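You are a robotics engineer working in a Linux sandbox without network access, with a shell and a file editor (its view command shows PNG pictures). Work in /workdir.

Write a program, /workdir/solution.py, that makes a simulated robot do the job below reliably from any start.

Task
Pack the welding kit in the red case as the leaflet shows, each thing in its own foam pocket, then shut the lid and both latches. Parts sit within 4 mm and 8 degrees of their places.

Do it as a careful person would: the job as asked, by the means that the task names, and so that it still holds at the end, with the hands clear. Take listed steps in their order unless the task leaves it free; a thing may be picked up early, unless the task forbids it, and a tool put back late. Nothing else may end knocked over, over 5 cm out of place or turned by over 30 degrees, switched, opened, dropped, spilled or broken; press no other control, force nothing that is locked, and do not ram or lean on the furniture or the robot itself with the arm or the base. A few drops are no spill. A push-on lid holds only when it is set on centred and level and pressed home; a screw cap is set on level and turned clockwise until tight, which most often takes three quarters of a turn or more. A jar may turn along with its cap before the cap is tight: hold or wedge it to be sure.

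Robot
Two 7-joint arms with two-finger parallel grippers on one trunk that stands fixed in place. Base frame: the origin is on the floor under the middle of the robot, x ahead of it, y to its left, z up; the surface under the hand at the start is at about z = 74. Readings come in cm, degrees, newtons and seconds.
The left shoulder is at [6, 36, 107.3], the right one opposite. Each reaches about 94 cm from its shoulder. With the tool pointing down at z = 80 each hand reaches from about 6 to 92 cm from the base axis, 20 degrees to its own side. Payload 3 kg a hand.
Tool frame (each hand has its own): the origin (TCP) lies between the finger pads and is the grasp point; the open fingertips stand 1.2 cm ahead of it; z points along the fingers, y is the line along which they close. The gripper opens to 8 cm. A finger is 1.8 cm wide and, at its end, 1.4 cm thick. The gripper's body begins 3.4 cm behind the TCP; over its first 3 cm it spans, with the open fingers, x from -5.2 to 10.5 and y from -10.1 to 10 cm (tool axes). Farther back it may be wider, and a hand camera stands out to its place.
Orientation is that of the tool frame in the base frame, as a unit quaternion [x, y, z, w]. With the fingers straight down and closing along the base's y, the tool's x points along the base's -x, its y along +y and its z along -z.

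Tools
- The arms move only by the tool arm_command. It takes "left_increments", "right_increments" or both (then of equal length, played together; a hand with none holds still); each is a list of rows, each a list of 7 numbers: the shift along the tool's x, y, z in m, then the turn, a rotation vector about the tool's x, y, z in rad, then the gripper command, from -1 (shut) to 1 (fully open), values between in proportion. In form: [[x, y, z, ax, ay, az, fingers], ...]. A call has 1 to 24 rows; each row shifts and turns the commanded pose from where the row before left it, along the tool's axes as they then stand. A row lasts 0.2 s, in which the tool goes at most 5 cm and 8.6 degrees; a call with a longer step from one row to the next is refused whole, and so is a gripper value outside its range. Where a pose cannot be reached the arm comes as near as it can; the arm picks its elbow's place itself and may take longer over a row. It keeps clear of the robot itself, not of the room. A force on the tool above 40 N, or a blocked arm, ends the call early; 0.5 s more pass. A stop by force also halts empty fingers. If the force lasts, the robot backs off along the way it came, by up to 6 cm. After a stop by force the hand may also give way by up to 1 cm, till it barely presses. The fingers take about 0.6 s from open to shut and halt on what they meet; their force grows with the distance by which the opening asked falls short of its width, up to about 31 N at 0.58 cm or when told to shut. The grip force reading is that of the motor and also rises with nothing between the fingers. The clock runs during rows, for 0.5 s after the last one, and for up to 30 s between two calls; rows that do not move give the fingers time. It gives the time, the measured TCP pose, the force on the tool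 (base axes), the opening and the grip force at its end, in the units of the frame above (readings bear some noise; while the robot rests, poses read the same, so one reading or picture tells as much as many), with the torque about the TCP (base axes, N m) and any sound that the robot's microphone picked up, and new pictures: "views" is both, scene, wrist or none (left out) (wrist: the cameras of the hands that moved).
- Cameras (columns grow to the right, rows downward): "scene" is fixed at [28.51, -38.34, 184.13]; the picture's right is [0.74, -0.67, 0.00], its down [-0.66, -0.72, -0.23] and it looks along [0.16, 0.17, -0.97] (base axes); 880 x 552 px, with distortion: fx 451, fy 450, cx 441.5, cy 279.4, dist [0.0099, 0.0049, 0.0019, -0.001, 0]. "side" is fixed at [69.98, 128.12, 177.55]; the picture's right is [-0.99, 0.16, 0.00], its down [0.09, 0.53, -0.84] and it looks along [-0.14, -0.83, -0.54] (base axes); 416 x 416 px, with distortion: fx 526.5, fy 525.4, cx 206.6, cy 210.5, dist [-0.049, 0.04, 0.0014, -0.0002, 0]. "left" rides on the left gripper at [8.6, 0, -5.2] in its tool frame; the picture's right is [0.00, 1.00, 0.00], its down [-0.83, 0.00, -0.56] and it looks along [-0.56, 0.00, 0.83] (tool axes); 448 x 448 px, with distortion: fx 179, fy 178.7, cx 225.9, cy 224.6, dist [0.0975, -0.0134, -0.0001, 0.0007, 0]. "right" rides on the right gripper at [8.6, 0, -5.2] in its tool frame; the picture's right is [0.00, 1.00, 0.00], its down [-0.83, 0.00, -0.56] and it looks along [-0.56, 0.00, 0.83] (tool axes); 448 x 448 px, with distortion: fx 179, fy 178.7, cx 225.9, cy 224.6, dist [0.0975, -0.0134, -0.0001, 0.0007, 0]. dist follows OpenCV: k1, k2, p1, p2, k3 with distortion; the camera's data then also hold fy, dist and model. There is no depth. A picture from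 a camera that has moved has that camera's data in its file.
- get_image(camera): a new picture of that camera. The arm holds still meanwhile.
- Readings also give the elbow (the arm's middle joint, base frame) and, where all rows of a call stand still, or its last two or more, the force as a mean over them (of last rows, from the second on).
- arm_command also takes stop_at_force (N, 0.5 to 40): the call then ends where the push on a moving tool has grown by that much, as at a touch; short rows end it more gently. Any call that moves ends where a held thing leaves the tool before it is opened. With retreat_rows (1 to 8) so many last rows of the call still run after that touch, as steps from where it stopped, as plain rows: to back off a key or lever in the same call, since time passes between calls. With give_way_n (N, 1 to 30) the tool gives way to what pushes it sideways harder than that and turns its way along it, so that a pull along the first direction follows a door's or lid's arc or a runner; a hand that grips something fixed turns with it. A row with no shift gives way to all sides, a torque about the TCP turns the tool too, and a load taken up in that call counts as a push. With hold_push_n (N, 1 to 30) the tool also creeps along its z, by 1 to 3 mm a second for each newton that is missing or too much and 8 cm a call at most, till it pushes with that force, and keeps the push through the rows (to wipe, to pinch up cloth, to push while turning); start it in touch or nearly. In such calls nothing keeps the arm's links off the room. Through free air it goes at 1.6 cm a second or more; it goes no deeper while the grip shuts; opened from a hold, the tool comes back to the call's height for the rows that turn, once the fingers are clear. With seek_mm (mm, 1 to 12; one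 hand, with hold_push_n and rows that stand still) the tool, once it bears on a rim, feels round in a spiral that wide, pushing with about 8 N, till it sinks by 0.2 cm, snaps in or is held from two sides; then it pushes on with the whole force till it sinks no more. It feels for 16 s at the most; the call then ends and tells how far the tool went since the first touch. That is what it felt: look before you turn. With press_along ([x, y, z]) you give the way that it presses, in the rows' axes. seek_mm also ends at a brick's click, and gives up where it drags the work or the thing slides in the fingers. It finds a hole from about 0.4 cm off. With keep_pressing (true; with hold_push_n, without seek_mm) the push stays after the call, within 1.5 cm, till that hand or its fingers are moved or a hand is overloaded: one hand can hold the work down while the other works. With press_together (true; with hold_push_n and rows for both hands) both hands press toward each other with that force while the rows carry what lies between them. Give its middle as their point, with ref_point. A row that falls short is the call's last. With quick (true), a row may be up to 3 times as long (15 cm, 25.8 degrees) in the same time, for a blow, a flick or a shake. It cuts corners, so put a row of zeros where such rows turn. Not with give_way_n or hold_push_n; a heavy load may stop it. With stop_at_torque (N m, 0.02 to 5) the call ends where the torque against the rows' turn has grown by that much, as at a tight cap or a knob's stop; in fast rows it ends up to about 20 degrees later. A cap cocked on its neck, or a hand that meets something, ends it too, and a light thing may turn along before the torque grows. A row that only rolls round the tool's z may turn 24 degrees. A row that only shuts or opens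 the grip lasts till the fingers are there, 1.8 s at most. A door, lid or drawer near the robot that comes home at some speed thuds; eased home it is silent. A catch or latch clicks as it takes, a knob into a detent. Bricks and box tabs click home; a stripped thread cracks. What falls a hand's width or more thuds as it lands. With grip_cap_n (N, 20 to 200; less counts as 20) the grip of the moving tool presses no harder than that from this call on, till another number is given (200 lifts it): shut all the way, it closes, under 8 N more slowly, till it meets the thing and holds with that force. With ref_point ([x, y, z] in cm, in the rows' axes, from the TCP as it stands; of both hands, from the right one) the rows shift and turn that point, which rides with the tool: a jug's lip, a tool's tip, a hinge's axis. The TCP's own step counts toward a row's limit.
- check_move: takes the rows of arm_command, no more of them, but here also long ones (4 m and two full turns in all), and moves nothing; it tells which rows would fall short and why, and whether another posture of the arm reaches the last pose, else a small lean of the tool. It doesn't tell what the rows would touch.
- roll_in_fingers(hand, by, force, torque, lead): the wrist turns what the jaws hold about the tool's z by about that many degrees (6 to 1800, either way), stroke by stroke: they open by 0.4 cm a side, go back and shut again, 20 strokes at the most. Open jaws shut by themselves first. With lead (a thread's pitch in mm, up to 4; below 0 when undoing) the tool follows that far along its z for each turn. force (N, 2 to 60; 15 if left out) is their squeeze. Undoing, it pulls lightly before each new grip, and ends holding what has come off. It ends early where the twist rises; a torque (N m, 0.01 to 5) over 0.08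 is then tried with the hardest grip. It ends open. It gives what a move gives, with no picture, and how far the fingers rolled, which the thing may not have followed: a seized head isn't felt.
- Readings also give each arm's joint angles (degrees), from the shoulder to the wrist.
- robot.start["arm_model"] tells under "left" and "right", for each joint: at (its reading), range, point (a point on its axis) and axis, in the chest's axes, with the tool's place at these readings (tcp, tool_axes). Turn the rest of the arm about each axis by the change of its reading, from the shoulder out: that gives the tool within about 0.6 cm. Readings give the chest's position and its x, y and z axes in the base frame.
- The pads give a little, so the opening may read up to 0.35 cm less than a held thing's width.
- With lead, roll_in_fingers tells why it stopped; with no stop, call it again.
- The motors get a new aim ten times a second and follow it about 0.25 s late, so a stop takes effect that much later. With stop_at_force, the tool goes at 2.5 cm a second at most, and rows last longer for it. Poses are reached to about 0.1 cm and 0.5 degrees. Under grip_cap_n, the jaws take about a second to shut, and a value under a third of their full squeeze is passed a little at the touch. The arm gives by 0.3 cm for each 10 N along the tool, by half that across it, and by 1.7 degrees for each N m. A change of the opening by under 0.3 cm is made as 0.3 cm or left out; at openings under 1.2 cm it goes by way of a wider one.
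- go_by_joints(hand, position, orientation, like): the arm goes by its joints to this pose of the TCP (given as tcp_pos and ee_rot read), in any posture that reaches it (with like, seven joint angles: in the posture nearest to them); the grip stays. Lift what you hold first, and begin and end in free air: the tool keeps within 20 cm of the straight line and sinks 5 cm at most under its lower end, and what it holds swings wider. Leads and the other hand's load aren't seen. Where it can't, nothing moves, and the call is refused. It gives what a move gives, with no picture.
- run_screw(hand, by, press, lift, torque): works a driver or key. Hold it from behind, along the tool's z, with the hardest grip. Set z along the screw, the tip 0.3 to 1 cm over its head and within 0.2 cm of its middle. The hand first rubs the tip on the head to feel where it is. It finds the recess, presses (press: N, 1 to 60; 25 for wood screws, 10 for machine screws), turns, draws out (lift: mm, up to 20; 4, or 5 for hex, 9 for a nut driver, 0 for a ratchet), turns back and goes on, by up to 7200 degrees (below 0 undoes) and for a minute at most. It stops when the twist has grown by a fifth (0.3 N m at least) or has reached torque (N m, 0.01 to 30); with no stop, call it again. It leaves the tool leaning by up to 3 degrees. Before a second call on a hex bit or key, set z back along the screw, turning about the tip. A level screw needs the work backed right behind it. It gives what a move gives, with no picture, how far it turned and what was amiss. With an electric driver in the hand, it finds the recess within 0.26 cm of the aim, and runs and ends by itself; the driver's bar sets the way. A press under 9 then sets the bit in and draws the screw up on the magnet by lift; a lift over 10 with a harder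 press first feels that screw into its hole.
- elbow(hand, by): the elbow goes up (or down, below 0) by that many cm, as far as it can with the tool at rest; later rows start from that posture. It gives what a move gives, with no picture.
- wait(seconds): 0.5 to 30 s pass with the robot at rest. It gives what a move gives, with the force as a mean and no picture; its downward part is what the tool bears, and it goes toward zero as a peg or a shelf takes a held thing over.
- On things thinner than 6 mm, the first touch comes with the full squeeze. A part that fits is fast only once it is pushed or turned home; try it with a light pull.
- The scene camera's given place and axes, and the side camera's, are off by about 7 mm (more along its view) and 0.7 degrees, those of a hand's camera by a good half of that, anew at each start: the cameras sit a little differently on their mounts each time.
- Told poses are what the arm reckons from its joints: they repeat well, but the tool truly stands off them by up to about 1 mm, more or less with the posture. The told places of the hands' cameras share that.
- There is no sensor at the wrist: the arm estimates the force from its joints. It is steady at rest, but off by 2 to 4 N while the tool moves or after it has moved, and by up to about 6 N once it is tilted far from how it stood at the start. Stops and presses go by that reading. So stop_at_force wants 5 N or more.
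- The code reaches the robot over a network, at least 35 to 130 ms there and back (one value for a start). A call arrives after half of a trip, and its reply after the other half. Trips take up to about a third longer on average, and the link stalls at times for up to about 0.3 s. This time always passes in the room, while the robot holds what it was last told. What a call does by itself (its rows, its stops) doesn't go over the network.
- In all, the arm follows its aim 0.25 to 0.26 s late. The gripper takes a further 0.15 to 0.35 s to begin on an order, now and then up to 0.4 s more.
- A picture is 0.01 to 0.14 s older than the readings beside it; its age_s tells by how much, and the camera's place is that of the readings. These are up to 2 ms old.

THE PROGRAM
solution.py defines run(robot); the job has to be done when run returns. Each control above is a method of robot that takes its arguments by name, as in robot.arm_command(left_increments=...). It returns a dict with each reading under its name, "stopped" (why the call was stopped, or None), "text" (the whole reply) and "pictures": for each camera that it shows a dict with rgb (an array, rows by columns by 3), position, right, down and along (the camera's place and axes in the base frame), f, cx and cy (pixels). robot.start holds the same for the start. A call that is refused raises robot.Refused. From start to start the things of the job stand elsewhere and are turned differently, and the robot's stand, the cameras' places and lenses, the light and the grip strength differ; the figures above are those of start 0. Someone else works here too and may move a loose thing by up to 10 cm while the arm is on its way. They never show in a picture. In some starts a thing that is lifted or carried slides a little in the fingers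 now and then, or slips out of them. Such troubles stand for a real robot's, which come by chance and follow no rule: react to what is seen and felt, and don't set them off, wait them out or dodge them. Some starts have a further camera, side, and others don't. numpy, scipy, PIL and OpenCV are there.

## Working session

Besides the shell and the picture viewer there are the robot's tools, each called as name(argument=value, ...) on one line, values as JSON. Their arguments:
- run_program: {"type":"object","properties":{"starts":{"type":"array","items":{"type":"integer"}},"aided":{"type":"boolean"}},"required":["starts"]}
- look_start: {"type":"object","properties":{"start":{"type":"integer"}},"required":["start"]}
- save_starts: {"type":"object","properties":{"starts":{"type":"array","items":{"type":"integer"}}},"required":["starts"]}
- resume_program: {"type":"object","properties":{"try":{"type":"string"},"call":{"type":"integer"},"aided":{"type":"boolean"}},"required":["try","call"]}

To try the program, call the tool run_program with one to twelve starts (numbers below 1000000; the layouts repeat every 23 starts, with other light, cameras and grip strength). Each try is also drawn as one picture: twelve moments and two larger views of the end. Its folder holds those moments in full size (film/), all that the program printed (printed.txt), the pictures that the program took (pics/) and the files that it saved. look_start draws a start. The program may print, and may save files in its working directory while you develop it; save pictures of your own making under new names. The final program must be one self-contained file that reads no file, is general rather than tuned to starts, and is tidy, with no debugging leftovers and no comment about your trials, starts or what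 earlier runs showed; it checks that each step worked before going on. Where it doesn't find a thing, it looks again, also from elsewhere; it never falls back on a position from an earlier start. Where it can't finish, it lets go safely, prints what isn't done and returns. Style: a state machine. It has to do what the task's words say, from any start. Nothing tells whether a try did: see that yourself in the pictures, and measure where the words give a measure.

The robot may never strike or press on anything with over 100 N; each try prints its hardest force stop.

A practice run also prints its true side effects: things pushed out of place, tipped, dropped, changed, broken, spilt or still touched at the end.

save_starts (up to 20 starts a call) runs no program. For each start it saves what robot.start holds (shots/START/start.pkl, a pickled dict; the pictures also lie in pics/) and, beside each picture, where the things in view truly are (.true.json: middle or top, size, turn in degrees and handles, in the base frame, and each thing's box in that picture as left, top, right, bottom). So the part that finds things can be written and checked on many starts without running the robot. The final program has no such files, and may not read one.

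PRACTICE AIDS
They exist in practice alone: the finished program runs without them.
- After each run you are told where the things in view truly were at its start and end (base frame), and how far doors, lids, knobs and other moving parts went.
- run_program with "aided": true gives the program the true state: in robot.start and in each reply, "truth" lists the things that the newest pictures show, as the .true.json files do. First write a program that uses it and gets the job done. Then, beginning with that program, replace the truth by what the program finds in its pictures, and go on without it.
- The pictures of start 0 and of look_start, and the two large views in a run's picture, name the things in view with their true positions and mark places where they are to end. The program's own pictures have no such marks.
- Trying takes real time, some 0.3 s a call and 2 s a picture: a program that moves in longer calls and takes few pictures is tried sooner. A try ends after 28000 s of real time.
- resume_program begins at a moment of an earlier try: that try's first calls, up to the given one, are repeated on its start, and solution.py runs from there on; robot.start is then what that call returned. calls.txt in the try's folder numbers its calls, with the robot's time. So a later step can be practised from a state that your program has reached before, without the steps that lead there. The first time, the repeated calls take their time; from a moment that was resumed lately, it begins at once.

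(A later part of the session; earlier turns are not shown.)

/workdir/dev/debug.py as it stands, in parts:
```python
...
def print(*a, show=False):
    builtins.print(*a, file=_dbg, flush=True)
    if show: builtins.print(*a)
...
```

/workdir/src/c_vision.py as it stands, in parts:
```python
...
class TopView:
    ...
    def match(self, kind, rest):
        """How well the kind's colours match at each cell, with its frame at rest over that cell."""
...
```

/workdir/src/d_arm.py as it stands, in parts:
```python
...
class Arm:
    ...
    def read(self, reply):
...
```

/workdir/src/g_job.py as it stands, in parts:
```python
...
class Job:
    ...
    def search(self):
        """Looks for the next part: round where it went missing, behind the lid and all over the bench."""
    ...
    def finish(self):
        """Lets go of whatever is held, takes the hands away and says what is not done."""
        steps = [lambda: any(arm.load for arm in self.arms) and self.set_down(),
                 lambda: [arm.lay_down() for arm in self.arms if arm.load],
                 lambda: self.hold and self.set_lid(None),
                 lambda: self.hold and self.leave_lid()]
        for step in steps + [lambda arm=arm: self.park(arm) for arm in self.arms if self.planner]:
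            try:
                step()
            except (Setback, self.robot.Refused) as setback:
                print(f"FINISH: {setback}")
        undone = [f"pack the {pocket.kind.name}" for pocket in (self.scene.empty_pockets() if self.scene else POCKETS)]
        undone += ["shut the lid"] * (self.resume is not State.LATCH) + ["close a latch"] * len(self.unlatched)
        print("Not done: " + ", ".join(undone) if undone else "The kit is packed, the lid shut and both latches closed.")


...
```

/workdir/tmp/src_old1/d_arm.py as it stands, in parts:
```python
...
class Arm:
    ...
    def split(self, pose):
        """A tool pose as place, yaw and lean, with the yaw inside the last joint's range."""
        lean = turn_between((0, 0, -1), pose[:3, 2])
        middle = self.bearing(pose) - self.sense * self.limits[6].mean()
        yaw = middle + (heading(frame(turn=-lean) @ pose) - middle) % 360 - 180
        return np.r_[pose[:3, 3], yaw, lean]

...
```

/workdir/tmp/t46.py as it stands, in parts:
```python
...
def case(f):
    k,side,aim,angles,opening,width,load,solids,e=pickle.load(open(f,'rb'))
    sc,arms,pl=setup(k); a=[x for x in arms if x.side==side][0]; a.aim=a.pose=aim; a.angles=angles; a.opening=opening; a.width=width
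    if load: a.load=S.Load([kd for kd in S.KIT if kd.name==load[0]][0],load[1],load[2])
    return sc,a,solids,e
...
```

run_program(starts=[3,7,10,13,14,15,19,20], aided=true)

```text
start 3: the program ran to its end; ended at 3320 s after 1653 calls; force stops 0; side effects: kc foot on the floor; picture: runs/024_start3/film.png
truly, at the start (base frame, cm): finished welder with tied flex middle [52.7, -43.5, 76.9], turned 179.0 degrees; small cup die middle [46.9, 14.0, 75.5], turned 14.0 degrees; small nose die middle [66.7, 33.5, 75.7], turned 105.0 degrees; medium cup die middle [74.8, 11.7, 75.6], turned 4.0 degrees; medium nose die middle [42.6, 22.8, 75.8], turned 168.0 degrees; large cup die middle [53.3, 23.4, 75.7], turned -93.0 degrees; large nose die middle [38.7, -4.2, 75.9], turned 127.0 degrees; die bolt middle [48.0, 24.0, 75.6], turned -86.0 degrees; die bolt middle [64.1, 15.0, 75.6], turned 23.0 degrees; die bolt middle [49.8, 42.1, 75.6], turned 146.0 degrees; white trial coupler middle [80.8, 17.1, 75.7], turned -172.0 degrees; white trial coupler middle [73.9, 24.9, 75.7], turned -43.0 degrees; blue stand foot middle [84.6, -3.8, 75.1], turned -74.0 degrees; blue stand foot middle [46.8, 35.2, 75.1], turned -163.0 degrees; yellow tape measure middle [84.0, -22.6, 75.3], turned -50.0 degrees; pipe marker middle [51.2, -34.5, 74.7], turned -96.0 degrees
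truly, at the end (base frame, cm): finished welder with tied flex middle [62.7, -6.1, 77.5], turned -90.0 degrees; small cup die middle [54.1, 6.3, 76.1], turned -9.0 degrees; small nose die middle [48.6, 6.3, 76.3], turned 101.0 degrees; medium cup die middle [54.1, 1.0, 76.2], turned 12.0 degrees; medium nose die middle [48.7, 1.0, 76.4], turned 161.0 degrees; large cup die middle [54.0, -5.1, 76.3], turned -101.0 degrees; large nose die middle [48.6, -5.1, 76.5], turned 125.0 degrees; die bolt middle [59.4, -22.1, 76.2], turned -90.0 degrees; die bolt middle [59.5, -26.5, 76.2], turned -61.0 degrees; die bolt middle [59.4, -24.3, 76.2], turned 72.0 degrees; white trial coupler middle [60.3, 2.6, 76.3], turned 106.0 degrees; white trial coupler middle [60.2, 6.5, 76.3], turned -129.0 degrees; blue stand foot middle [25.1, 22.6, 1.1], turned 67.0 degrees; blue stand foot middle [55.3, -17.7, 76.3], turned 90.0 degrees; yellow tape measure middle [64.9, -24.3, 76.3], turned -90.0 degrees; pipe marker middle [51.7, -10.5, 76.2], turned -90.0 degrees

start 7: the program ran to its end; ended at 1550 s after 729 calls; force stops 0; side effects: none; picture: runs/024_start7/film.png
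truly, at the start (base frame, cm): finished welder with tied flex middle [54.2, -43.8, 76.9], turned 169.0 degrees; small cup die middle [40.2, 13.9, 75.5], turned -103.0 degrees; small nose die middle [46.9, 32.9, 75.7], turned -173.0 degrees; medium cup die middle [54.4, 29.4, 75.6], turned 123.0 degrees; medium nose die middle [49.2, 23.0, 75.8], turned -80.0 degrees; large cup die middle [65.3, 3.3, 75.7], turned 9.0 degrees; large nose die middle [50.5, 15.8, 75.9], turned -59.0 degrees; die bolt middle [30.5, 15.8, 75.6], turned -13.0 degrees; die bolt middle [57.8, 12.6, 75.6], turned 167.0 degrees; die bolt middle [41.9, 32.4, 75.6], turned 68.0 degrees; white trial coupler middle [69.9, 22.3, 75.7], turned -95.0 degrees; white trial coupler middle [30.1, 33.2, 75.7], turned 66.0 degrees; blue stand foot middle [56.7, 40.0, 75.1], turned -77.0 degrees; blue stand foot middle [59.8, 18.3, 75.1], turned 163.0 degrees; yellow tape measure middle [33.8, -38.9, 75.3], turned -141.0 degrees; pipe marker middle [81.1, -18.4, 74.7], turned -16.0 degrees
truly, at the end (base frame, cm): finished welder with tied flex middle [52.4, -5.9, 77.5], turned -90.0 degrees; small cup die middle [43.6, 6.6, 76.1], turned 153.0 degrees; small nose die middle [38.2, 6.5, 76.3], turned -174.0 degrees; medium cup die middle [43.6, 1.2, 76.2], turned 150.0 degrees; medium nose die middle [38.2, 1.2, 76.4], turned -89.0 degrees; large cup die middle [43.6, -4.9, 76.3], turned 148.0 degrees; large nose die middle [38.2, -4.9, 76.5], turned -55.0 degrees; die bolt middle [49.1, -21.9, 76.2], turned -44.0 degrees; die bolt middle [49.0, -26.4, 76.2], turned -39.0 degrees; die bolt middle [48.9, -24.3, 76.2], turned 12.0 degrees; white trial coupler middle [49.8, 6.7, 76.3], turned -169.0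 degrees; white trial coupler middle [49.8, 3.0, 76.3], turned 156.0 degrees; blue stand foot middle [44.7, -17.6, 76.3], turned -90.0 degrees; blue stand foot middle [38.0, -17.5, 76.3], turned 90.0 degrees; yellow tape measure middle [54.4, -24.2, 76.3], turned -90.0 degrees; pipe marker middle [41.1, -10.3, 76.2], turned -90.0 degrees

start 10: the program ran to its end; ended at 2785 s after 1312 calls; force stops 0; side effects: none; picture: runs/024_start10/film.png
truly, at the start (base frame, cm): finished welder with tied flex middle [53.0, -39.5, 76.9], turned -161.0 degrees; small cup die middle [61.9, 16.6, 75.5], turned 166.0 degrees; small nose die middle [38.2, 11.3, 75.7], turned 155.0 degrees; medium cup die middle [42.6, 35.6, 75.6], turned -133.0 degrees; medium nose die middle [73.8, 9.4, 75.8], turned 26.0 degrees; large cup die middle [55.5, 21.7, 75.7], turned 79.0 degrees; large nose die middle [58.1, 29.2, 75.9], turned 138.0 degrees; die bolt middle [55.8, 15.8, 75.6], turned -58.0 degrees; die bolt middle [70.1, 20.8, 75.6], turned 36.0 degrees; die bolt middle [44.7, 41.0, 75.6], turned -173.0 degrees; white trial coupler middle [40.0, 28.8, 75.7], turned 13.0 degrees; white trial coupler middle [71.7, 32.2, 75.7], turned 149.0 degrees; blue stand foot middle [82.6, 6.1, 75.1], turned -28.0 degrees; blue stand foot middle [41.4, 22.1, 75.1], turned -14.0 degrees; yellow tape measure middle [77.6, -42.6, 75.3], turned 117.0 degrees; pipe marker middle [84.7, -25.4, 74.7], turned -125.0 degrees
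truly, at the end (base frame, cm): finished welder with tied flex middle [62.8, -5.9, 77.5], turned -89.0 degrees; small cup die middle [53.9, 6.4, 76.1], turned 102.0 degrees; small nose die middle [48.6, 6.4, 76.3], turned 156.0 degrees; medium cup die middle [54.0, 1.2, 76.2], turned -134.0 degrees; medium nose die middle [48.6, 1.1, 76.4], turned 31.0 degrees; large cup die middle [54.1, -4.9, 76.3], turned 41.0 degrees; large nose die middle [48.7, -5.0, 76.5], turned 133.0 degrees; die bolt middle [59.7, -21.9, 76.2], turned -59.0 degrees; die bolt middle [59.9, -24.1, 76.2], turned -22.0 degrees; die bolt middle [59.7, -26.3, 76.2], turned 119.0 degrees; white trial coupler middle [60.2, 2.9, 76.3], turned -74.0 degrees; white trial coupler middle [60.1, 6.7, 76.3], turned 17.0 degrees; blue stand foot middle [82.6, 6.1, 75.1], turned -28.0 degrees; blue stand foot middle [41.4, 22.1, 75.1], turned -14.0 degrees; yellow tape measure middle [65.2, -24.0, 76.3], turned -89.0 degrees; pipe marker middle [89.7, -37.0, 74.7], turned -89.0 degrees

start 13: the program ran to its end; ended at 2278 s after 1057 calls; force stops 0; side effects: none; picture: runs/024_start13/film.png
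truly, at the start (base frame, cm): finished welder with tied flex middle [48.9, -65.1, 76.9], turned -177.0 degrees; small cup die middle [75.8, -10.5, 75.5], turned -20.0 degrees; small nose die middle [29.7, -26.2, 75.7], turned 5.0 degrees; medium cup die middle [32.8, -4.3, 75.6], turned -84.0 degrees; medium nose die middle [48.5, 7.7, 75.8], turned 152.0 degrees; large cup die middle [41.3, 15.8, 75.7], turned -170.0 degrees; large nose die middle [76.4, 1.0, 75.9], turned 70.0 degrees; die bolt middle [42.1, 4.7, 75.6], turned 133.0 degrees; die bolt middle [41.7, -5.5, 75.6], turned 20.0 degrees; die bolt middle [28.3, 4.8, 75.6], turned 25.0 degrees; white trial coupler middle [66.5, -6.0, 75.7], turned 158.0 degrees; white trial coupler middle [67.9, 5.3, 75.7], turned -48.0 degrees; blue stand foot middle [52.2, -1.9, 75.1], turned -131.0 degrees; blue stand foot middle [74.2, -28.1, 75.1], turned 59.0 degrees; yellow tape measure middle [42.4, -54.5, 75.3], turned -101.0 degrees; pipe marker middle [72.4, -43.7, 74.7], turned -161.0 degrees
truly, at the end (base frame, cm): finished welder with tied flex middle [52.9, -26.3, 77.5], turned -91.0 degrees; small nose die middle [29.7, -26.2, 75.7], turned 5.0 degrees; medium cup die middle [32.8, -4.3, 75.6], turned -84.0 degrees; medium nose die middle [48.5, 7.7, 75.8], turned 152.0 degrees; large cup die middle [41.3, 15.8, 75.7], turned -170.0 degrees; large nose die middle [76.4, 1.0, 75.9], turned 70.0 degrees; die bolt middle [42.1, 4.7, 75.6], turned 133.0 degrees; die bolt middle [41.7, -5.5, 75.6], turned 20.0 degrees; die bolt middle [28.3, 4.8, 75.6], turned 25.0 degrees; white trial coupler middle [66.5, -6.0, 75.7], turned 158.0 degrees; white trial coupler middle [67.9, 5.3, 75.7], turned -48.0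 degrees; blue stand foot middle [52.2, -1.9, 75.1], turned -131.0 degrees; blue stand foot middle [74.2, -28.1, 75.1], turned 59.0 degrees; yellow tape measure middle [42.4, -54.5, 75.3], turned -101.0 degrees; pipe marker middle [72.4, -43.7, 74.7], turned -161.0 degrees; orange die key middle [71.5, -57.3, 74.8], turned 180.0 degrees

start 14: the program ran to its end; ended at 1091 s after 562 calls; force stops 1, the hardest at 40 N; side effects: none; picture: runs/024_start14/film.png
truly, at the start (base frame, cm): finished welder with tied flex middle [42.9, -43.0, 76.9], turned 180.0 degrees; small cup die middle [53.2, 34.4, 75.5], turned 162.0 degrees; small nose die middle [42.7, 21.1, 75.7], turned -29.0 degrees; medium cup die middle [51.3, 26.7, 75.6], turned 0.0 degrees; medium nose die middle [29.1, -2.1, 75.8], turned -15.0 degrees; large cup die middle [27.2, 35.8, 75.7], turned 61.0 degrees; large nose die middle [33.0, 15.2, 75.9], turned 96.0 degrees; die bolt middle [34.5, 36.4, 75.6], turned -80.0 degrees; die bolt middle [53.9, 21.4, 75.6], turned -146.0 degrees; die bolt middle [57.2, 13.6, 75.6], turned 53.0 degrees; white trial coupler middle [29.5, 28.6, 75.7], turned -88.0 degrees; white trial coupler middle [33.4, 23.5, 75.7], turned 46.0 degrees; blue stand foot middle [74.8, 7.8, 75.1], turned 130.0 degrees; blue stand foot middle [43.9, 13.4, 75.1], turned -173.0 degrees; yellow tape measure middle [32.3, -33.1, 75.3], turned 89.0 degrees; pipe marker middle [42.8, -31.4, 74.7], turned -84.0 degrees
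truly, at the end (base frame, cm): finished welder with tied flex middle [52.2, -5.6, 77.5], turned -90.0 degrees; small cup die middle [43.3, 6.7, 76.1], turned 116.0 degrees; small nose die middle [37.9, 6.7, 76.3], turned -22.0 degrees; medium cup die middle [43.3, 1.3, 76.2], turned -25.0 degrees; medium nose die middle [37.9, 1.4, 76.4], turned -12.0 degrees; large cup die middle [43.3, -4.8, 76.3], turned 28.0 degrees; large nose die middle [37.9, -4.8, 76.5], turned 100.0 degrees; die bolt middle [48.7, -26.4, 76.2], turned -167.0 degrees; die bolt middle [48.9, -21.8, 76.2], turned -144.0 degrees; die bolt middle [48.8, -24.2, 76.2], turned 6.0 degrees; white trial coupler middle [49.6, 3.2, 76.3], turned 1.0 degrees; white trial coupler middle [49.5, 7.0, 76.3], turned -45.0 degrees; blue stand foot middle [32.3, 36.1, 75.1], turned 179.0 degrees; blue stand foot middle [44.6, -17.4, 76.3], turned 90.0 degrees; yellow tape measure middle [54.1, -24.1, 76.3], turned -90.0 degrees; pipe marker middle [40.9, -10.2, 76.2], turned -90.0 degrees

start 15: the program ran to its end; ended at 2617 s after 1248 calls; force stops 0; side effects: none; picture: runs/024_start15/film.png
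truly, at the start (base frame, cm): finished welder with tied flex middle [56.2, -37.4, 76.9], turned 175.0 degrees; small cup die middle [38.8, 29.2, 75.5], turned -155.0 degrees; small nose die middle [73.3, 35.1, 75.7], turned 24.0 degrees; medium cup die middle [64.0, 26.8, 75.6], turned -45.0 degrees; medium nose die middle [74.2, 19.9, 75.8], turned -83.0 degrees; large cup die middle [56.2, 18.3, 75.7], turned -59.0 degrees; large nose die middle [48.6, 14.2, 75.9], turned 0.0 degrees; die bolt middle [40.8, 36.2, 75.6], turned 144.0 degrees; die bolt middle [49.8, 41.3, 75.6], turned -102.0 degrees; die bolt middle [62.0, 34.6, 75.6], turned -129.0 degrees; white trial coupler middle [39.6, 20.2, 75.7], turned -10.0 degrees; white trial coupler middle [46.9, 35.1, 75.7], turned 171.0 degrees; blue stand foot middle [65.0, 19.1, 75.1], turned 37.0 degrees; blue stand foot middle [84.6, 4.9, 75.1], turned -80.0 degrees; yellow tape measure middle [38.9, 1.2, 75.3], turned 71.0 degrees; pipe marker middle [38.7, -14.0, 74.7], turned -12.0 degrees
truly, at the end (base frame, cm): finished welder with tied flex middle [62.7, -6.2, 77.5], turned -91.0 degrees; small cup die middle [54.1, 6.3, 76.1], turned 146.0 degrees; small nose die middle [48.7, 6.4, 76.3], turned 101.0 degrees; medium cup die middle [54.1, 1.0, 76.2], turned -45.0 degrees; medium nose die middle [48.6, 1.1, 76.4], turned -34.0 degrees; large cup die middle [53.9, -5.1, 76.3], turned -29.0 degrees; large nose die middle [51.2, 3.5, 78.5], turned 55.0 degrees; die bolt middle [40.8, 36.2, 75.6], turned 144.0 degrees; die bolt middle [49.8, 41.3, 75.6], turned -102.0 degrees; die bolt middle [62.0, 34.6, 75.6], turned -129.0 degrees; white trial coupler middle [39.6, 20.2, 75.7], turned -10.0 degrees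; white trial coupler middle [46.9, 35.1, 75.7], turned 171.0 degrees; blue stand foot middle [65.0, 19.1, 75.1], turned 37.0 degrees; blue stand foot middle [84.6, 4.9, 75.1], turned -80.0 degrees; yellow tape measure middle [38.9, 1.2, 75.3], turned 71.0 degrees; pipe marker middle [38.7, -14.0, 74.7], turned -12.0 degrees

start 19: the program ran to its end; ended at 2081 s after 1058 calls; force stops 0; side effects: none; picture: runs/024_start19/film.png
truly, at the start (base frame, cm): finished welder with tied flex middle [51.2, -49.4, 76.9], turned 176.0 degrees; small cup die middle [55.4, 29.3, 75.5], turned 89.0 degrees; small nose die middle [34.8, -11.0, 75.7], turned -53.0 degrees; medium cup die middle [37.5, 14.6, 75.6], turned -12.0 degrees; medium nose die middle [52.2, 22.3, 75.8], turned 30.0 degrees; large cup die middle [57.3, 12.7, 75.7], turned -78.0 degrees; large nose die middle [36.5, 29.3, 75.9], turned 80.0 degrees; die bolt middle [63.9, 14.3, 75.6], turned -82.0 degrees; die bolt middle [36.0, -6.5, 75.6], turned 91.0 degrees; die bolt middle [76.3, 10.8, 75.6], turned 38.0 degrees; white trial coupler middle [44.2, 17.5, 75.7], turned 32.0 degrees; white trial coupler middle [67.9, 7.3, 75.7], turned -154.0 degrees; blue stand foot middle [68.8, 25.6, 75.1], turned 175.0 degrees; blue stand foot middle [75.3, -4.9, 75.1], turned 0.0 degrees; yellow tape measure middle [35.9, -38.8, 75.3], turned -82.0 degrees; pipe marker middle [75.6, -25.8, 74.7], turned 6.0 degrees
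truly, at the end (base frame, cm): finished welder with tied flex middle [57.2, -10.9, 77.5], turned -90.0 degrees; small cup die middle [48.5, 1.6, 76.1], turned 142.0 degrees; small nose die middle [43.1, 1.6, 76.3], turned -55.0 degrees; medium cup die middle [48.5, -3.7, 76.2], turned -15.0 degrees; medium nose die middle [43.1, -3.6, 76.4], turned 24.0 degrees; large cup die middle [48.4, -9.8, 76.3], turned -73.0 degrees; large nose die middle [43.0, -9.7, 76.5], turned 88.0 degrees; die bolt middle [53.7, -29.1, 76.2], turned -2.0 degrees; die bolt middle [53.8, -27.0, 76.2], turned 96.0 degrees; die bolt middle [53.6, -31.3, 76.2], turned -98.0 degrees; white trial coupler middle [54.7, 1.7, 76.3], turned -51.0 degrees; white trial coupler middle [54.6, -2.0, 76.3], turned 96.0 degrees; blue stand foot middle [42.8, -22.3, 76.3], turned -90.0 degrees; blue stand foot middle [49.6, -22.4, 76.3], turned 89.0 degrees; yellow tape measure middle [59.2, -29.2, 76.3], turned -93.0 degrees; pipe marker middle [46.0, -15.1, 76.2], turned -90.0 degrees

start 20: the program ran to its end; ended at 381 s after 216 calls; force stops 0; side effects: none; picture: runs/024_start20/film.png
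truly, at the start (base frame, cm): finished welder with tied flex middle [37.6, -69.6, 76.9], turned 180.0 degrees; small cup die middle [39.1, -9.3, 75.5], turned 16.0 degrees; small nose die middle [39.8, 11.0, 75.7], turned 77.0 degrees; medium cup die middle [62.6, -18.2, 75.6], turned 80.0 degrees; medium nose die middle [33.3, -4.0, 75.8], turned -79.0 degrees; large cup die middle [43.0, -0.8, 75.7], turned 146.0 degrees; large nose die middle [21.5, 4.3, 75.9], turned 72.0 degrees; die bolt middle [27.2, -11.1, 75.6], turned -123.0 degrees; die bolt middle [24.3, -36.0, 75.6], turned -66.0 degrees; die bolt middle [28.2, -1.3, 75.6], turned 139.0 degrees; white trial coupler middle [22.9, -15.1, 75.7], turned -114.0 degrees; white trial coupler middle [56.0, 0.7, 75.7], turned -25.0 degrees; blue stand foot middle [67.1, -3.5, 75.1], turned -113.0 degrees; blue stand foot middle [62.5, -27.5, 75.1], turned -148.0 degrees; yellow tape measure middle [23.5, -50.1, 75.3], turned 8.0 degrees; pipe marker middle [66.5, -46.4, 74.7], turned -20.0 degrees
truly, at the end (base frame, cm): finished welder with tied flex middle [37.6, -69.6, 76.9], turned 180.0 degrees; small cup die middle [39.1, -9.3, 75.5], turned 16.0 degrees; small nose die middle [39.8, 11.0, 75.7], turned 77.0 degrees; medium cup die middle [62.6, -18.2, 75.6], turned 80.0 degrees; medium nose die middle [33.3, -4.0, 75.8], turned -79.0 degrees; large cup die middle [43.0, -0.8, 75.7], turned 146.0 degrees; large nose die middle [21.5, 4.3, 75.9], turned 72.0 degrees; die bolt middle [27.2, -11.1, 75.6], turned -123.0 degrees; die bolt middle [24.3, -36.0, 75.6], turned -66.0 degrees; die bolt middle [28.2, -1.3, 75.6], turned 139.0 degrees; white trial coupler middle [22.9, -15.1, 75.7], turned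 -114.0 degrees; white trial coupler middle [56.0, 0.7, 75.7], turned -25.0 degrees; blue stand foot middle [67.1, -3.5, 75.1], turned -113.0 degrees; blue stand foot middle [62.5, -27.5, 75.1], turned -148.0 degrees; yellow tape measure middle [23.5, -50.1, 75.3], turned 8.0 degrees; pipe marker middle [66.5, -46.4, 74.7], turned -20.0 degrees
```

```bash
cd /workdir && cat > tmp/dig.py <<'E'
"""digest of a run: anomalies with the state line before them. usage: dig.py RUNPREFIX [maxlines]"""
import sys,glob,re
mx=int(sys.argv[2]) if len(sys.argv)>2 else 14
for f in sorted(glob.glob(f'/workdir/runs/{sys.argv[1]}*/debug.txt')):
    L=open(f).read().split('\n'); out=[]; last=''; shown=''
    for l in L:
        if l.startswith('['):
            if re.search(r'\] (PICK|PULL|INSPECT|SHUT|LATCH|PRESS|REVIEW|SURVEY|CALIB)',l): last=l
            if re.search(r'\] (SEARCH|PULL|PRESS)',l): out.append(re.sub(r'cpu\d+ ','',l)[:110]); shown=l
        elif re.match(r'[A-Z_]{4,}:',l) or 'thud' in l or 'above' in l or 'blocked' in l or 'proud' in l or l.startswith(('Not done','The kit','Traceback')):
            if last!=shown and not l.startswith(('Not','The','   proud')): out.append(re.sub(r'cpu\d+ ','',last)[:110]); shown=last
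            out.append('    '+l.strip()[:120])
    o=[]
    for l in out:
        if not o or l!=o[-1]: o.append(l)
    t=[l for l in L if l.startswith('[')][-1].split(']')[0]
    print('==',f.split('/')[-2],t,len(o)); print('\n'.join(o[:mx]+(['    ...',o[-1][:70]] if len(o)>mx else [])))
E
python tmp/dig.py 024 12
```

```text
== 024_start10 [2747s cpu249 call1299 17
[991s call471] INSPECT marker [ 24.3 -32. ] right yaw0 slant0 skew0 open2.7 lid12.0 direct 
    CHOOSE: the marker cannot be reached
[1017s call480] SEARCH 
[1048s call498] SEARCH 
[1362s call639] SEARCH 
[991s call471] INSPECT marker [ 24.3 -32. ] right yaw0 slant0 skew0 open2.7 lid12.0 direct 
    CHOOSE: the marker cannot be reached
[1565s call731] SEARCH 
[1774s call832] SEARCH 
[2091s call984] SEARCH 
[991s call471] INSPECT marker [ 24.3 -32. ] right yaw0 slant0 skew0 open2.7 lid12.0 direct 
    CHOOSE: the marker cannot be reached
    ...
    Not done: pack the marker, pack the stand foot, pack the stand foo
== 024_start13 [2241s cpu221 call1045 25
[251s call112] PICK welder [  2.3 -36.2] right yaw-87 slant0 skew0 open7.4 lid105.0 direct 
    CHOOSE: the small cup die cannot be reached
[297s call137] SEARCH 
[521s call250] SEARCH 
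[822s call389] SEARCH 
[868s call405] INSPECT small cup die [29.2 18.4] right yaw-135 slant46 skew0 open4.4 lid105.0  
    INSPECT: no camera gets a view of that place
    CHOOSE: the small cup die cannot be reached
[890s call417] SEARCH 
[1100s call520] SEARCH 
[1447s call683] SEARCH 
[1497s call702] INSPECT small cup die [29.2 18.4] right yaw-132 slant46 skew0 open4.4 lid105.0  
    ...
    Not done: pack the small cup die, pack the medium cup die, pack th
== 024_start14 [1043s cpu111 call549 5
[878s call471] PICK stand foot [28.2 16.8] left yaw-172 slant46 skew58 open6.8 lid12.0  
    SET_DOWN: the left arm did not get through (stopped in row 18 (left hand): the force on the tool passed its limit at 40 
    SET_DOWN: there is no place to set the stand foot down
    FINISH: there is no place to set the stand foot down
    Not done: pack the stand foot, pack the key, shut the lid, close a latch, close a latch
== 024_start15 [2579s cpu244 call1235 11
[470s call233] PICK large nose die [-7.9 23.3] left yaw13 slant0 skew0 open4.3 lid105.0 direct 
    INSERT: the large nose die has slipped out of the fingers
[498s call249] SEARCH 
[528s call267] SEARCH 
[703s call355] SEARCH 
[1010s call496] SEARCH 
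[1336s call649] SEARCH 
[1654s call800] SEARCH 
[1967s call944] SEARCH 
[2267s call1082] SEARCH 
    Not done: pack the large nose die, pack the coupler, pack the coupler, pack the bolt, pack the bolt, pack the bolt, pack
== 024_start19 [2055s cpu218 call1046 24
[765s call400] SEARCH 
[818s call430] SEARCH 
[1261s call642] PICK stand foot [13.9 39.9] left yaw-165 slant0 skew0 open3.2 lid105.0 direct 
    INSERT: the stand foot has slipped out of the fingers
[1400s call710] PRESS 
    proud 0.6399999999999864
[1425s call722] PICK stand foot [-1.8 -8.3] right yaw-90 slant0 skew0 open3.2 lid105.0 direct 
    INSERT: the right arm did not get through (stopped in row 5 (right hand): the force on the tool changed by as much as wa
    SET_DOWN: the right arm did not get through (stopped in row 11 (right hand): the force on the tool changed by as much as
[1552s call792] SEARCH 
[1610s call815] PULL stand foot [ 5.3 21.2] left yaw-71 slant0 skew0 open0.0 lid105.0  [-3.59  1.77 -0.  ]
[1650s call827] PICK stand foot [ 1.7 22.8] left yaw-12 slant0 skew0 open3.2 lid105.0 direct 
    ...
    The kit is packed, the lid shut and both latches closed.
== 024_start20 [353s cpu45 call200 23
[8s call4] CALIBRATE 
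    CALIBRATE: it found no way there; nothing moved
[43s call25] CALIBRATE 
    CALIBRATE: the left arm has no clear way
[76s call44] CALIBRATE 
    CALIBRATE: the left arm has no clear way
[106s call61] CALIBRATE 
    CALIBRATE: it found no way there; nothing moved
[140s call83] CALIBRATE 
    CALIBRATE: it found no way there; nothing moved
[184s call108] CALIBRATE 
    CALIBRATE: the left arm has no clear way
    ...
    Not done: pack the welder, pack the small cup die, pack the medium
== 024_start3 [3284s cpu223 call1640 15
[772s call393] SEARCH 
[807s call415] SEARCH 
[1246s call638] PICK stand foot [  7.3 -31.8] right yaw-14 slant0 skew0 open3.2 lid12.0 direct 
    call658 go_by_joints ['heard: thud'] stopped (right hand): the held thing left the tool; the commanded pose is now the m
    INSERT: the stand foot has slipped out of the fingers
    call659 arm_command ['heard: thud, thud'] None
[1309s call665] SEARCH 
[1330s call680] SEARCH 
[1498s call767] SEARCH 
[1785s call905] SEARCH 
[2111s call1063] SEARCH 
[2410s call1212] SEARCH 
    ...
    Not done: pack the stand foot, pack the key, shut the lid, close a
== 024_start7 [1522s cpu235 call715 5
[781s call395] PICK bolt [11.2 21.7] left yaw101 slant8 skew0 open2.5 lid105.0 direct 
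    PICK: the left arm has no clear way
[926s call463] PULL marker [34.3 -9.3] right yaw150 slant52 skew0 open0.0 lid12.0  [-2.31 -3.27 -0.  ]
[1001s call479] PULL marker [ 32.5 -12. ] right yaw151 slant46 skew0 open0.0 lid12.0  [-2.22 -3.32  0.  ]
    The kit is packed, the lid shut and both latches closed.
```

```bash
cd /workdir && cat > tmp/t60.py <<'E'
import glob,re
for f in sorted(glob.glob('runs/02[0-9]*/debug.txt')):
    L=open(f).read().split('\n'); picks=0; last=''; ev=[]
    for i,l in enumerate(L):
        if re.search(r'\] PICK',l): picks+=1; last=re.sub(r'cpu\d+ ','',l)[:48]
        m=re.match(r'   #(\d+) load (\S+) n\d+ d\[(.*?)\] r\[(.*?)\]',l); p=re.match(r'   #(\d+) load (\S+)',L[i-1])
        if m and p and p[1]==m[1] and float(m[2])>float(p[2])+.15: ev.append(f"   slide pick{picks} {last} {p[2]}->{m[2]} d[{m[3]}] r[{m[4]}]")
        if 'left the tool' in l: ev.append(f"   SLIP pick{picks} {last} {l.strip()[:60]}")
    if picks: print(f.split('/')[1],picks); [print(e) for e in ev]
E
python tmp/t60.py; for a in "3 648 659" "15 236 243" "19 645 652"; do set -- $a; sed -n "$2,$3p" runs/024_start$1/calls.txt | tr '\n' ';' | sed 's/arm_command/a/g;s/go_by_joints/j/g'; echo; done
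```

```text
020_start0 3
   SLIP pick3 [358s call177] PICK small cup die [ 8.  31.9] le call343 arm_command [] stopped in row 11 (right hand): the h
   SLIP pick3 [358s call177] PICK small cup die [ 8.  31.9] le SEARCH: the right arm did not get through (stopped in row 11
   SLIP pick3 [358s call177] PICK small cup die [ 8.  31.9] le call482 arm_command [] stopped in row 19 (right hand): the h
   SLIP pick3 [358s call177] PICK small cup die [ 8.  31.9] le SEARCH: the right arm did not get through (stopped in row 19
   SLIP pick3 [358s call177] PICK small cup die [ 8.  31.9] le call502 arm_command ['heard: thud'] stopped in row 16 (left 
   SLIP pick3 [358s call177] PICK small cup die [ 8.  31.9] le SEARCH: the left arm did not get through (stopped in row 16 
020_start12 3
   SLIP pick2 [305s call152] PICK small cup die [-0.4 26.6] le call159 arm_command [] stopped in row 5 (left hand): the hel
   SLIP pick3 [345s call175] PICK small cup die [-0.4 26.7] le call520 arm_command ['heard: thud'] stopped in row 10 (right
   SLIP pick3 [345s call175] PICK small cup die [-0.4 26.7] le SEARCH: the right arm did not get through (stopped in row 10
   SLIP pick3 [345s call175] PICK small cup die [-0.4 26.7] le call539 arm_command [] stopped in row 10 (left hand): the he
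   SLIP pick3 [345s call175] PICK small cup die [-0.4 26.7] le SEARCH: the left arm did not get through (stopped in row 10 
020_start5 1
   SLIP pick1 [238s call119] PICK welder [ -3.5 -34.1] right y call281 go_by_joints ['heard: thud'] stopped (right hand): t
   SLIP pick1 [238s call119] PICK welder [ -3.5 -34.1] right y SEARCH: the left arm did not get through (stopped (right han
   SLIP pick1 [238s call119] PICK welder [ -3.5 -34.1] right y call499 arm_command ['heard: thud'] stopped in row 15 (right
   SLIP pick1 [238s call119] PICK welder [ -3.5 -34.1] right y SEARCH: the right arm did not get through (stopped in row 15
   SLIP pick1 [238s call119] PICK welder [ -3.5 -34.1] right y call744 arm_command ['heard: thud'] stopped in row 12 (left 
   SLIP pick1 [238s call119] PICK welder [ -3.5 -34.1] right y SEARCH: the left arm did not get through (stopped in row 12 
   SLIP pick1 [238s call119] PICK welder [ -3.5 -34.1] right y call764 arm_command [] stopped in row 24 (right hand): the h
   SLIP pick1 [238s call119] PICK welder [ -3.5 -34.1] right y SEARCH: the right arm did not get through (stopped in row 24
   SLIP pick1 [238s call119] PICK welder [ -3.5 -34.1] right y call784 arm_command [] stopped in row 6 (left hand): the hel
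   SLIP pick1 [238s call119] PICK welder [ -3.5 -34.1] right y SEARCH: the left arm did not get through (stopped in row 6 (
022_start0 20
   SLIP pick2 [274s call133] PICK small cup die [ 8.  31.8] le call140 arm_command [] stopped in row 4 (left hand): the hel
   slide pick17 [881s call460] PICK stand foot [12.  24.4] right 0.25->0.88 d[-0.01 -0.   -0.32] r[ 0.   4.8 -0.2]
022_start12 18
   slide pick8 [542s call275] PICK coupler [21.7 46.4] left yaw 0.08->0.95 d[ 0.08 -0.   -0.27] r[-0.  -0.6 -0. ]
   slide pick18 [994s call511] PICK key [  4.  -27.9] right yaw1 0.29->0.44 d[-0.05  0.01 -0.05] r[-0.1  1.4  1.2]
022_start3 18
   slide pick9 [585s call299] PICK coupler [24.4 26.1] left yaw 0.00->0.26 d[ 0.   -0.   -0.11] r[-0.   0.9  0. ]
   SLIP pick18 [1157s call601] PICK stand foot [28.1  5.2] left call617 arm_command [] stopped in row 4 (left hand): the hel
   SLIP pick18 [1157s call601] PICK stand foot [28.1  5.2] left call630 go_by_joints ['heard: thud'] stopped (right hand): t
   SLIP pick18 [1157s call601] PICK stand foot [28.1  5.2] left FINISH: the right arm did not get through (stopped (right ha
022_start5 19
   slide pick8 [472s call244] PICK coupler [-4.  22.8] left yaw 0.41->0.63 d[-0.09 -0.    0.16] r[ 0.  -1.6  0. ]
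   slide pick14 [764s call399] PICK marker [26.6 -9.2] right yaw 0.42->0.99 d[0.01 0.01 0.01] r[-0.  -0.6 -2.1]
024_start10 16
   slide pick9 [616s call292] PICK coupler [-16.6  37.9] left y 0.16->0.60 d[ 0.03 -0.01 -0.23] r[ 0.1  1.  -0. ]
   slide pick13 [804s call391] PICK tape measure [ 21.1 -33.5] r 0.32->0.72 d[-0.08 -0.   -0.22] r[ 0.  -0.6 -0.3]
   slide pick15 [929s call446] PICK marker [ 28.3 -16.2] right y 0.27->0.47 d[-0.01  0.   -0.18] r[-0.   3.6 -0.5]
024_start13 1
024_start14 16
   slide pick8 [479s call249] PICK coupler [-13.2  32.6] left y 0.08->0.89 d[ 0.06  0.01 -0.66] r[-0.  -0.4 -0. ]
   slide pick13 [701s call374] PICK tape measure [-14.2 -24.1] r 0.17->0.80 d[ 0.26 -0.02 -0.45] r[0.1 1.8 1.2]
   slide pick16 [878s call471] PICK stand foot [28.2 16.8] left  0.04->0.68 d[-0.3  -0.01 -0.19] r[  0.  -34.5   1. ]
024_start15 7
   slide pick3 [315s call150] PICK medium cup die [ 7.5 35.9] l 0.26->0.73 d[ 0.09  0.02 -0.52] r[0.  1.1 0. ]
   SLIP pick7 [470s call233] PICK large nose die [-7.9 23.3] l call241 go_by_joints [] stopped (left hand): the held thing 
024_start19 27
   slide pick16 [943s call492] PICK bolt [20.2 31.3] left yaw-1  0.44->0.73 d[-0.03 -0.03 -0.2 ] r[ 0.1  5.  -0.1]
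   slide pick18 [1102s call569] PICK marker [ 24.1 -11.9] right  0.41->0.73 d[ 0.14  0.   -0.19] r[-0.   0.5  0.6]
   SLIP pick21 [1261s call642] PICK stand foot [13.9 39.9] left call651 go_by_joints [] stopped (left hand): the held thing 
024_start3 19
   slide pick3 [335s call161] PICK medium cup die [18.2 20.7] l 0.19->0.52 d[-0.02 -0.   -0.2 ] r[-0.1 -4.2 -0.1]
   slide pick13 [876s call459] PICK bolt [ 7.6 24.1] right yaw-6 0.24->0.49 d[-0.01  0.03  0.14] r[-0.1 -2.5 -0. ]
   slide pick14 [950s call497] PICK tape measure [ 27.4 -13.5] r 0.40->0.71 d[-0.02 -0.01 -0.  ] r[-0.2 -2.  -0. ]
   SLIP pick19 [1246s call638] PICK stand foot [  7.3 -31.8] ri call658 go_by_joints ['heard: thud'] stopped (right hand): t
024_start7 21
   slide pick10 [693s call349] PICK bolt [-16.   24.8] left yaw- 0.34->0.53 d[ 0.07 -0.02 -0.13] r[ 0.  13.9 -0.1]
648 1266.4 s a;649 1269.8 s a;650 1271.5 s a;651 1272.7 s a;652 1274.8 s a;653 1281.2 s a;654 1284.9 s a;655 1287.1 s j;656 1289.3 s j;657 1291.5 s j;658 1293.0 s j;659 1297.4 s a;
236 474.6 s a;237 477.5 s a;238 479.3 s a;239 480.0 s a;240 481.8 s a;241 483.5 s j;242 486.2 s a;243 488.4 s a;
645 1265.2 s a;646 1268.1 s a;647 1269.9 s a;648 1270.6 s a;649 1272.4 s a;650 1274.2 s j;651 1275.7 s j;652 1277.6 s a;
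```

```bash
cd /workdir
sed -n '/call471\] PICK/,$p' runs/024_start14/debug.txt | cut -c1-170 | head -24; echo; sed -n '/call642\] PICK/,/call827/p' runs/024_start19/debug.txt | cut -c1-150 | head -60
```

```text
[878s cpu90 call471] PICK stand foot [28.2 16.8] left yaw-172 slant46 skew58 open6.8 lid12.0  
   #109 hover 1.00 n118 d[ 0.    0.   -0.01] r[ 0.   0.  -0.1] z73.96
   #109 last 1.00 n64 d[-0.    0.01 -0.  ] r[ 0.   0.  -0.1] z73.96
   #110 load 0.40 n35 d[ 0.24  0.01 -0.01] r[-0.  -0.   1.3]
[895s cpu90 call478] SET_DOWN 
   #111 load 0.04 n35 d[-0.  0. -0.] r[-0. -0. -0.]
   #111 load 0.68 n43 d[-0.3  -0.01 -0.19] r[  0.  -34.5   1. ]
      call493 arm_command [] stopped in row 18 (left hand): the force on the tool passed its limit at 40 N (the readings are from after the stop); the commanded pose is n
SET_DOWN: the left arm did not get through (stopped in row 18 (left hand): the force on the tool passed its limit at 40 N (the readings are from after the stop); the comm
[933s cpu94 call493] RECOVER 
[935s cpu94 call494] SET_DOWN 
SET_DOWN: there is no place to set the stand foot down
[964s cpu97 call503] RECOVER 
   #112 case 1.00 n194 d[ 0.09 -0.03  0.01] r[ 0.  -0.  -0.1] z76.17
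[975s cpu97 call509] SET_DOWN 
SET_DOWN: there is no place to set the stand foot down
[975s cpu99 call509] RECOVER 
   #113 case 0.98 n194 d[-0.12  0.02  0.05] r[-0.  -0.   0.2] z76.22
[984s cpu99 call514] SET_DOWN 
SET_DOWN: there is no place to set the stand foot down
[984s cpu100 call514] RECOVER 
   #114 case 0.97 n194 d[ 0.05 -0.02 -0.03] r[ 0.   0.  -0.2] z76.19
[992s cpu101 call519] SET_DOWN 
SET_DOWN: there is no place to set the stand foot down

[1261s cpu132 call642] PICK stand foot [13.9 39.9] left yaw-165 slant0 skew0 open3.2 lid105.0 direct 
   #140 hover 0.91 n107 d[-0.01  0.   -0.03] r[ 0. -0.  0.] z73.97
   #140 last 0.91 n64 d[-0.04 -0.   -0.  ] r[ 0.  -0.  -0.1] z73.96
   #141 load 0.94 n52 d[-0.01  0.02 -0.  ] r[-0.   0.  -0.1]
[1272s cpu132 call649] INSERT 
      call651 go_by_joints [] stopped (left hand): the held thing left the tool; the commanded pose is now the measured one
INSERT: the stand foot has slipped out of the fingers
[1276s cpu133 call651] RECOVER 
      call653 arm_command [] stopped in row 14 (left hand): the force on the tool changed by as much as was asked; the commanded pose now lies on the 
   #142 case 0.98 n262 d[ 0.02 -0.02 -0.03] r[-0.  0. -0.] z76.19
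[1293s cpu134 call660] CHOOSE 
   #143 case 1.00 n174 d[ 0.01  0.03 -0.03] r[-0. -0. -0.] z76.17
[1318s cpu137 call670] INSPECT stand foot [23.8  9.1] left yaw-180 slant8 skew0 open3.2 lid12.0  
   #144 inspect 1.00 n44 d[-0.01  0.03 -0.  ] r[-0. -0. -0.] z73.99
[1327s cpu137 call675] CHOOSE woodenblo(-10,39,0) key(19,-34,28) standfoot(24,9,0)
[1327s cpu137 call675] PICK stand foot [23.8  9.2] left yaw-180 slant8 skew0 open3.2 lid12.0 direct 
   #145 hover 0.98 n98 d[-0.01 -0.01 -0.02] r[-0.  -0.  -0.1] z73.97
   #145 last 0.99 n54 d[-0.01 -0.02 -0.  ] r[-0.  -0.   0.2] z73.97
   #146 load 0.82 n52 d[ 0.02  0.02 -0.01] r[-0.   0.  -0.1]
[1339s cpu137 call682] INSERT 
   #147 load 0.93 n52 d[ 0. -0. -0.] r[0. 0. 0.]
   #147 case 1.00 n155 d[-0.04 -0.02  0.04] r[0.  0.  0.2] z76.20
   down d[0.02 0.02 0.04] r[0.1 0.  0.2] F[-0.7 -1.2  5.1] w1.94 q[ 55.  64.   0.  58.  -6.  64. -32.] (False, np.float64(0.0))
[1395s cpu138 call706] CHECK 
   #148 check 0.89 n58 d[0.01 0.03 0.3 ] r[ 2.1 -0.4  0.3] z75.50
   #149 check 0.92 n58 d[-0.    0.05  0.35] r[ 2.  -0.1  0.6] z75.55
[1400s cpu138 call710] PRESS 
      call714 arm_command [] stopped in row 23 (left hand): the force on the tool changed by as much as was asked; the commanded pose now lies on the 
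   proud 0.6399999999999864
[1412s cpu139 call715] CHOOSE woodenblo(-10,39,0) key(19,-34,28) standfoot(-2,-8,90)
[1412s cpu139 call715] INSPECT stand foot [-2.  -8.3] right yaw-90 slant0 skew0 open3.2 lid105.0 direct 
   #150 inspect 0.77 n44 d[ 0.14  0.01 -0.  ] r[ 0.  -0.   0.5] z75.84
[1425s cpu140 call722] PICK stand foot [-1.8 -8.3] right yaw-90 slant0 skew0 open3.2 lid105.0 direct 
   #151 hover 0.80 n102 d[-0.01  0.   -0.05] r[ 0.   0.  -0.1] z75.79
   #151 last 0.82 n58 d[-0.01  0.01 -0.  ] r[ 0.   0.  -0.1] z75.79
   #152 load 0.73 n52 d[-0.01  0.05 -0.03] r[0.  0.  0.4]
[1436s cpu140 call729] INSERT 
   #153 load 0.74 n52 d[-0. -0. -0.] r[0. 0. 0.]
   #153 case 1.00 n172 d[ 0.1  -0.02  0.02] r[-0.   0.  -0.3] z76.22
      call734 arm_command [] stopped in row 13 (right hand): the force on the tool changed by as much as was asked; the commanded pose now lies on the
   down d[0.03 0.01 0.55] r[-0.1 -0.1  0. ] F[1.1 1.4 2.5] w1.94 q[ 15.  20.  -1. 146.   0.  15. 104.] (True, np.float64(0.0))
   #154 load 0.71 n52 d[-0. -0. -0.] r[0. 0. 0.]
   #154 case 1.00 n172 d[ 0.   -0.02 -0.02] r[0. 0. 0.] z76.20
      call738 arm_command [] stopped in row 5 (right hand): the force on the tool changed by as much as was asked; the commanded pose now lies on the 
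INSERT: the right arm did not get through (stopped in row 5 (right hand): the force on the tool changed by as much as was asked; the commanded pose no
[1451s cpu140 call738] RECOVER 
   #155 case 1.00 n262 d[-0.09  0.04 -0.04] r[ 0.  -0.   0.3] z76.16
[1468s cpu141 call747] SET_DOWN 
   #156 load 0.67 n52 d[ 0.   -0.01  0.  ] r[0. 0. 0.]
      call754 arm_command [] stopped in row 11 (right hand): the force on the tool changed by as much as was asked; the commanded pose now lies on the
SET_DOWN: the right arm did not get through (stopped in row 11 (right hand): the force on the tool changed by as much as was asked; the commanded pose
[1482s cpu141 call754] RECOVER 
   #157 case 1.00 n262 d[ 0.02 -0.04  0.  ] r[-0.  -0.   0.1] z76.16
[1495s cpu142 call762] SET_DOWN 
   #158 load 0.67 n52 d[-0.   -0.01 -0.  ] r[0. 0. 0.]
      call770 arm_command [] stopped in row 2 (right hand): the force on the tool changed by as much as was asked; the commanded pose now lies on the 
   set d[0.02 0.   0.56] r[-0.2 -0.1  0.1] F[-0.4  0.4  1.1] w1.94 q[-13.  16.  -0. 159.   0.   5.   1.] ()
[1512s cpu143 call772] CHOOSE woodenblo(-10,39,0) key(19,-34,28) standfoot(-12,-30,165)
[1512s cpu143 call772] INSPECT stand foot [-12. -30.] right yaw165 slant0 skew0 open3.2 lid105.0 direct 
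   #159 inspect 1.00 n52 d[ 0.17  0.05 -0.  ] r[-0.   0.  -2.9] z74.00
```

```bash
cd /workdir && sed -n '/call112\] PICK/,/call250/p' runs/024_start13/debug.txt | grep -v "^   #\|down" | cut -c1-520 | head; grep -m1 "CHOOSE w" runs/024_start13/debug.txt | cut -c1-600;  sed -n '/call446\] PICK/,/call498/p' runs/024_start10/debug.txt | cut -c1-170
```

```text
[251s cpu50 call112] PICK welder [  2.3 -36.2] right yaw-87 slant0 skew0 open7.4 lid105.0 direct 
[264s cpu51 call119] INSERT 
      call128 arm_command [] stopped in row 2 (right hand): the force on the tool changed by as much as was asked; the commanded pose now lies on the row's line, as far along as the tool got
[285s cpu52 call130] CHECK 
[286s cpu52 call131] CHOOSE 
CHOOSE: the small cup die cannot be reached
[286s cpu54 call131] RECOVER 
[297s cpu54 call137] CHOOSE 
[297s cpu54 call137] SEARCH 
   no look (24, -16) no camera gets a view of that place
[208s cpu48 call99] CHOOSE welder(2,-36,-177) woodenblo(-11,38,0) tapemeasu(-4,-25,-102) standfoot(6,27,49) key(20,-28,-1) coupler(21,34) coupler(20,23) mediumnos(2,37) mediumcup(-14,25) largecupd(-5,45) largenose(30,30) smallnose(-17,3) bolt(-18,34) bolt(-4,34) bolt(-5,23) standfoot(28,1,60) marker(26,-15,-162) smallcupd(29,19)
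[929s cpu100 call446] PICK marker [ 28.3 -16.2] right yaw-14 slant28 skew20 open3.6 lid12.0  
   #102 hover 0.61 n121 d[ 0.   -0.    0.02] r[ 0.   0.  -0.2] z74.02
   #102 last 0.58 n60 d[ 0.   -0.01 -0.  ] r[-0.   0.  -0.2] z74.02
   #103 load 0.48 n34 d[0.06 0.11 0.02] r[-0.  -0.   1.5]
[955s cpu100 call454] SET_DOWN 
   #104 load 0.27 n33 d[-0.  0. -0.] r[-0. -0.  0.]
   #104 load 0.47 n35 d[-0.01  0.   -0.18] r[-0.   3.6 -0.5]
      call460 arm_command [] stopped in row 12 (right hand): the force on the tool changed by as much as was asked; the commanded pose now lies on the row's line, as far 
   set d[-0.04  0.02  0.25] r[-0.1 -0.  -0.1] F[-0.9 -1.3  0.9] w1.36 q[ -7.  52.   3. 102.   2.  -6.  -7.] ()
[972s cpu101 call462] CHOOSE woodenblo(-10,39,0) standfoot(-15,31,166) standfoot(26,15,152) key(26,-8,44) marker(24,-32,-90)
[972s cpu101 call462] INSPECT marker [ 24. -32.] right yaw-0 slant0 skew0 open2.7 lid12.0 direct 
   #105 inspect 0.85 n46 d[ 0.29 -0.03  0.  ] r[-0.  -0.   0.2] z74.00
[981s cpu102 call466] PICK marker [ 24.3 -32. ] right yaw0 slant0 skew0 open2.7 lid12.0 direct 
   #106 hover 0.38 n106 d[-0.01 -0.   -0.01] r[-0.  0. -0.] z73.99
   #106 last 0.05 n60 d[-0.1  -0.01 -0.  ] r[ 0.  -0.   0.4] z73.99
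[991s cpu102 call471] INSPECT marker [ 24.3 -32. ] right yaw0 slant0 skew0 open2.7 lid12.0 direct 
   #107 inspect 0.00 n0 d[ 0.8  -0.34  0.  ] r[0. 0. 0.] z74.00
   #108 inspect 0.00 n0 d[ 0.8  -0.34  0.  ] r[0. 0. 0.] z74.00
[1007s cpu105 call479] CHOOSE woodenblo(-10,39,0) standfoot(-15,31,166) standfoot(26,15,152) key(26,-8,44) marker(33,-28,-89)
CHOOSE: the marker cannot be reached
[1007s cpu111 call479] RECOVER 
[1017s cpu111 call480] CHOOSE 
[1017s cpu111 call480] SEARCH 
[1048s cpu116 call498] CHOOSE woodenblo(-10,39,0) standfoot(-15,31,166) standfoot(26,15,152) key(26,-8,44)
```

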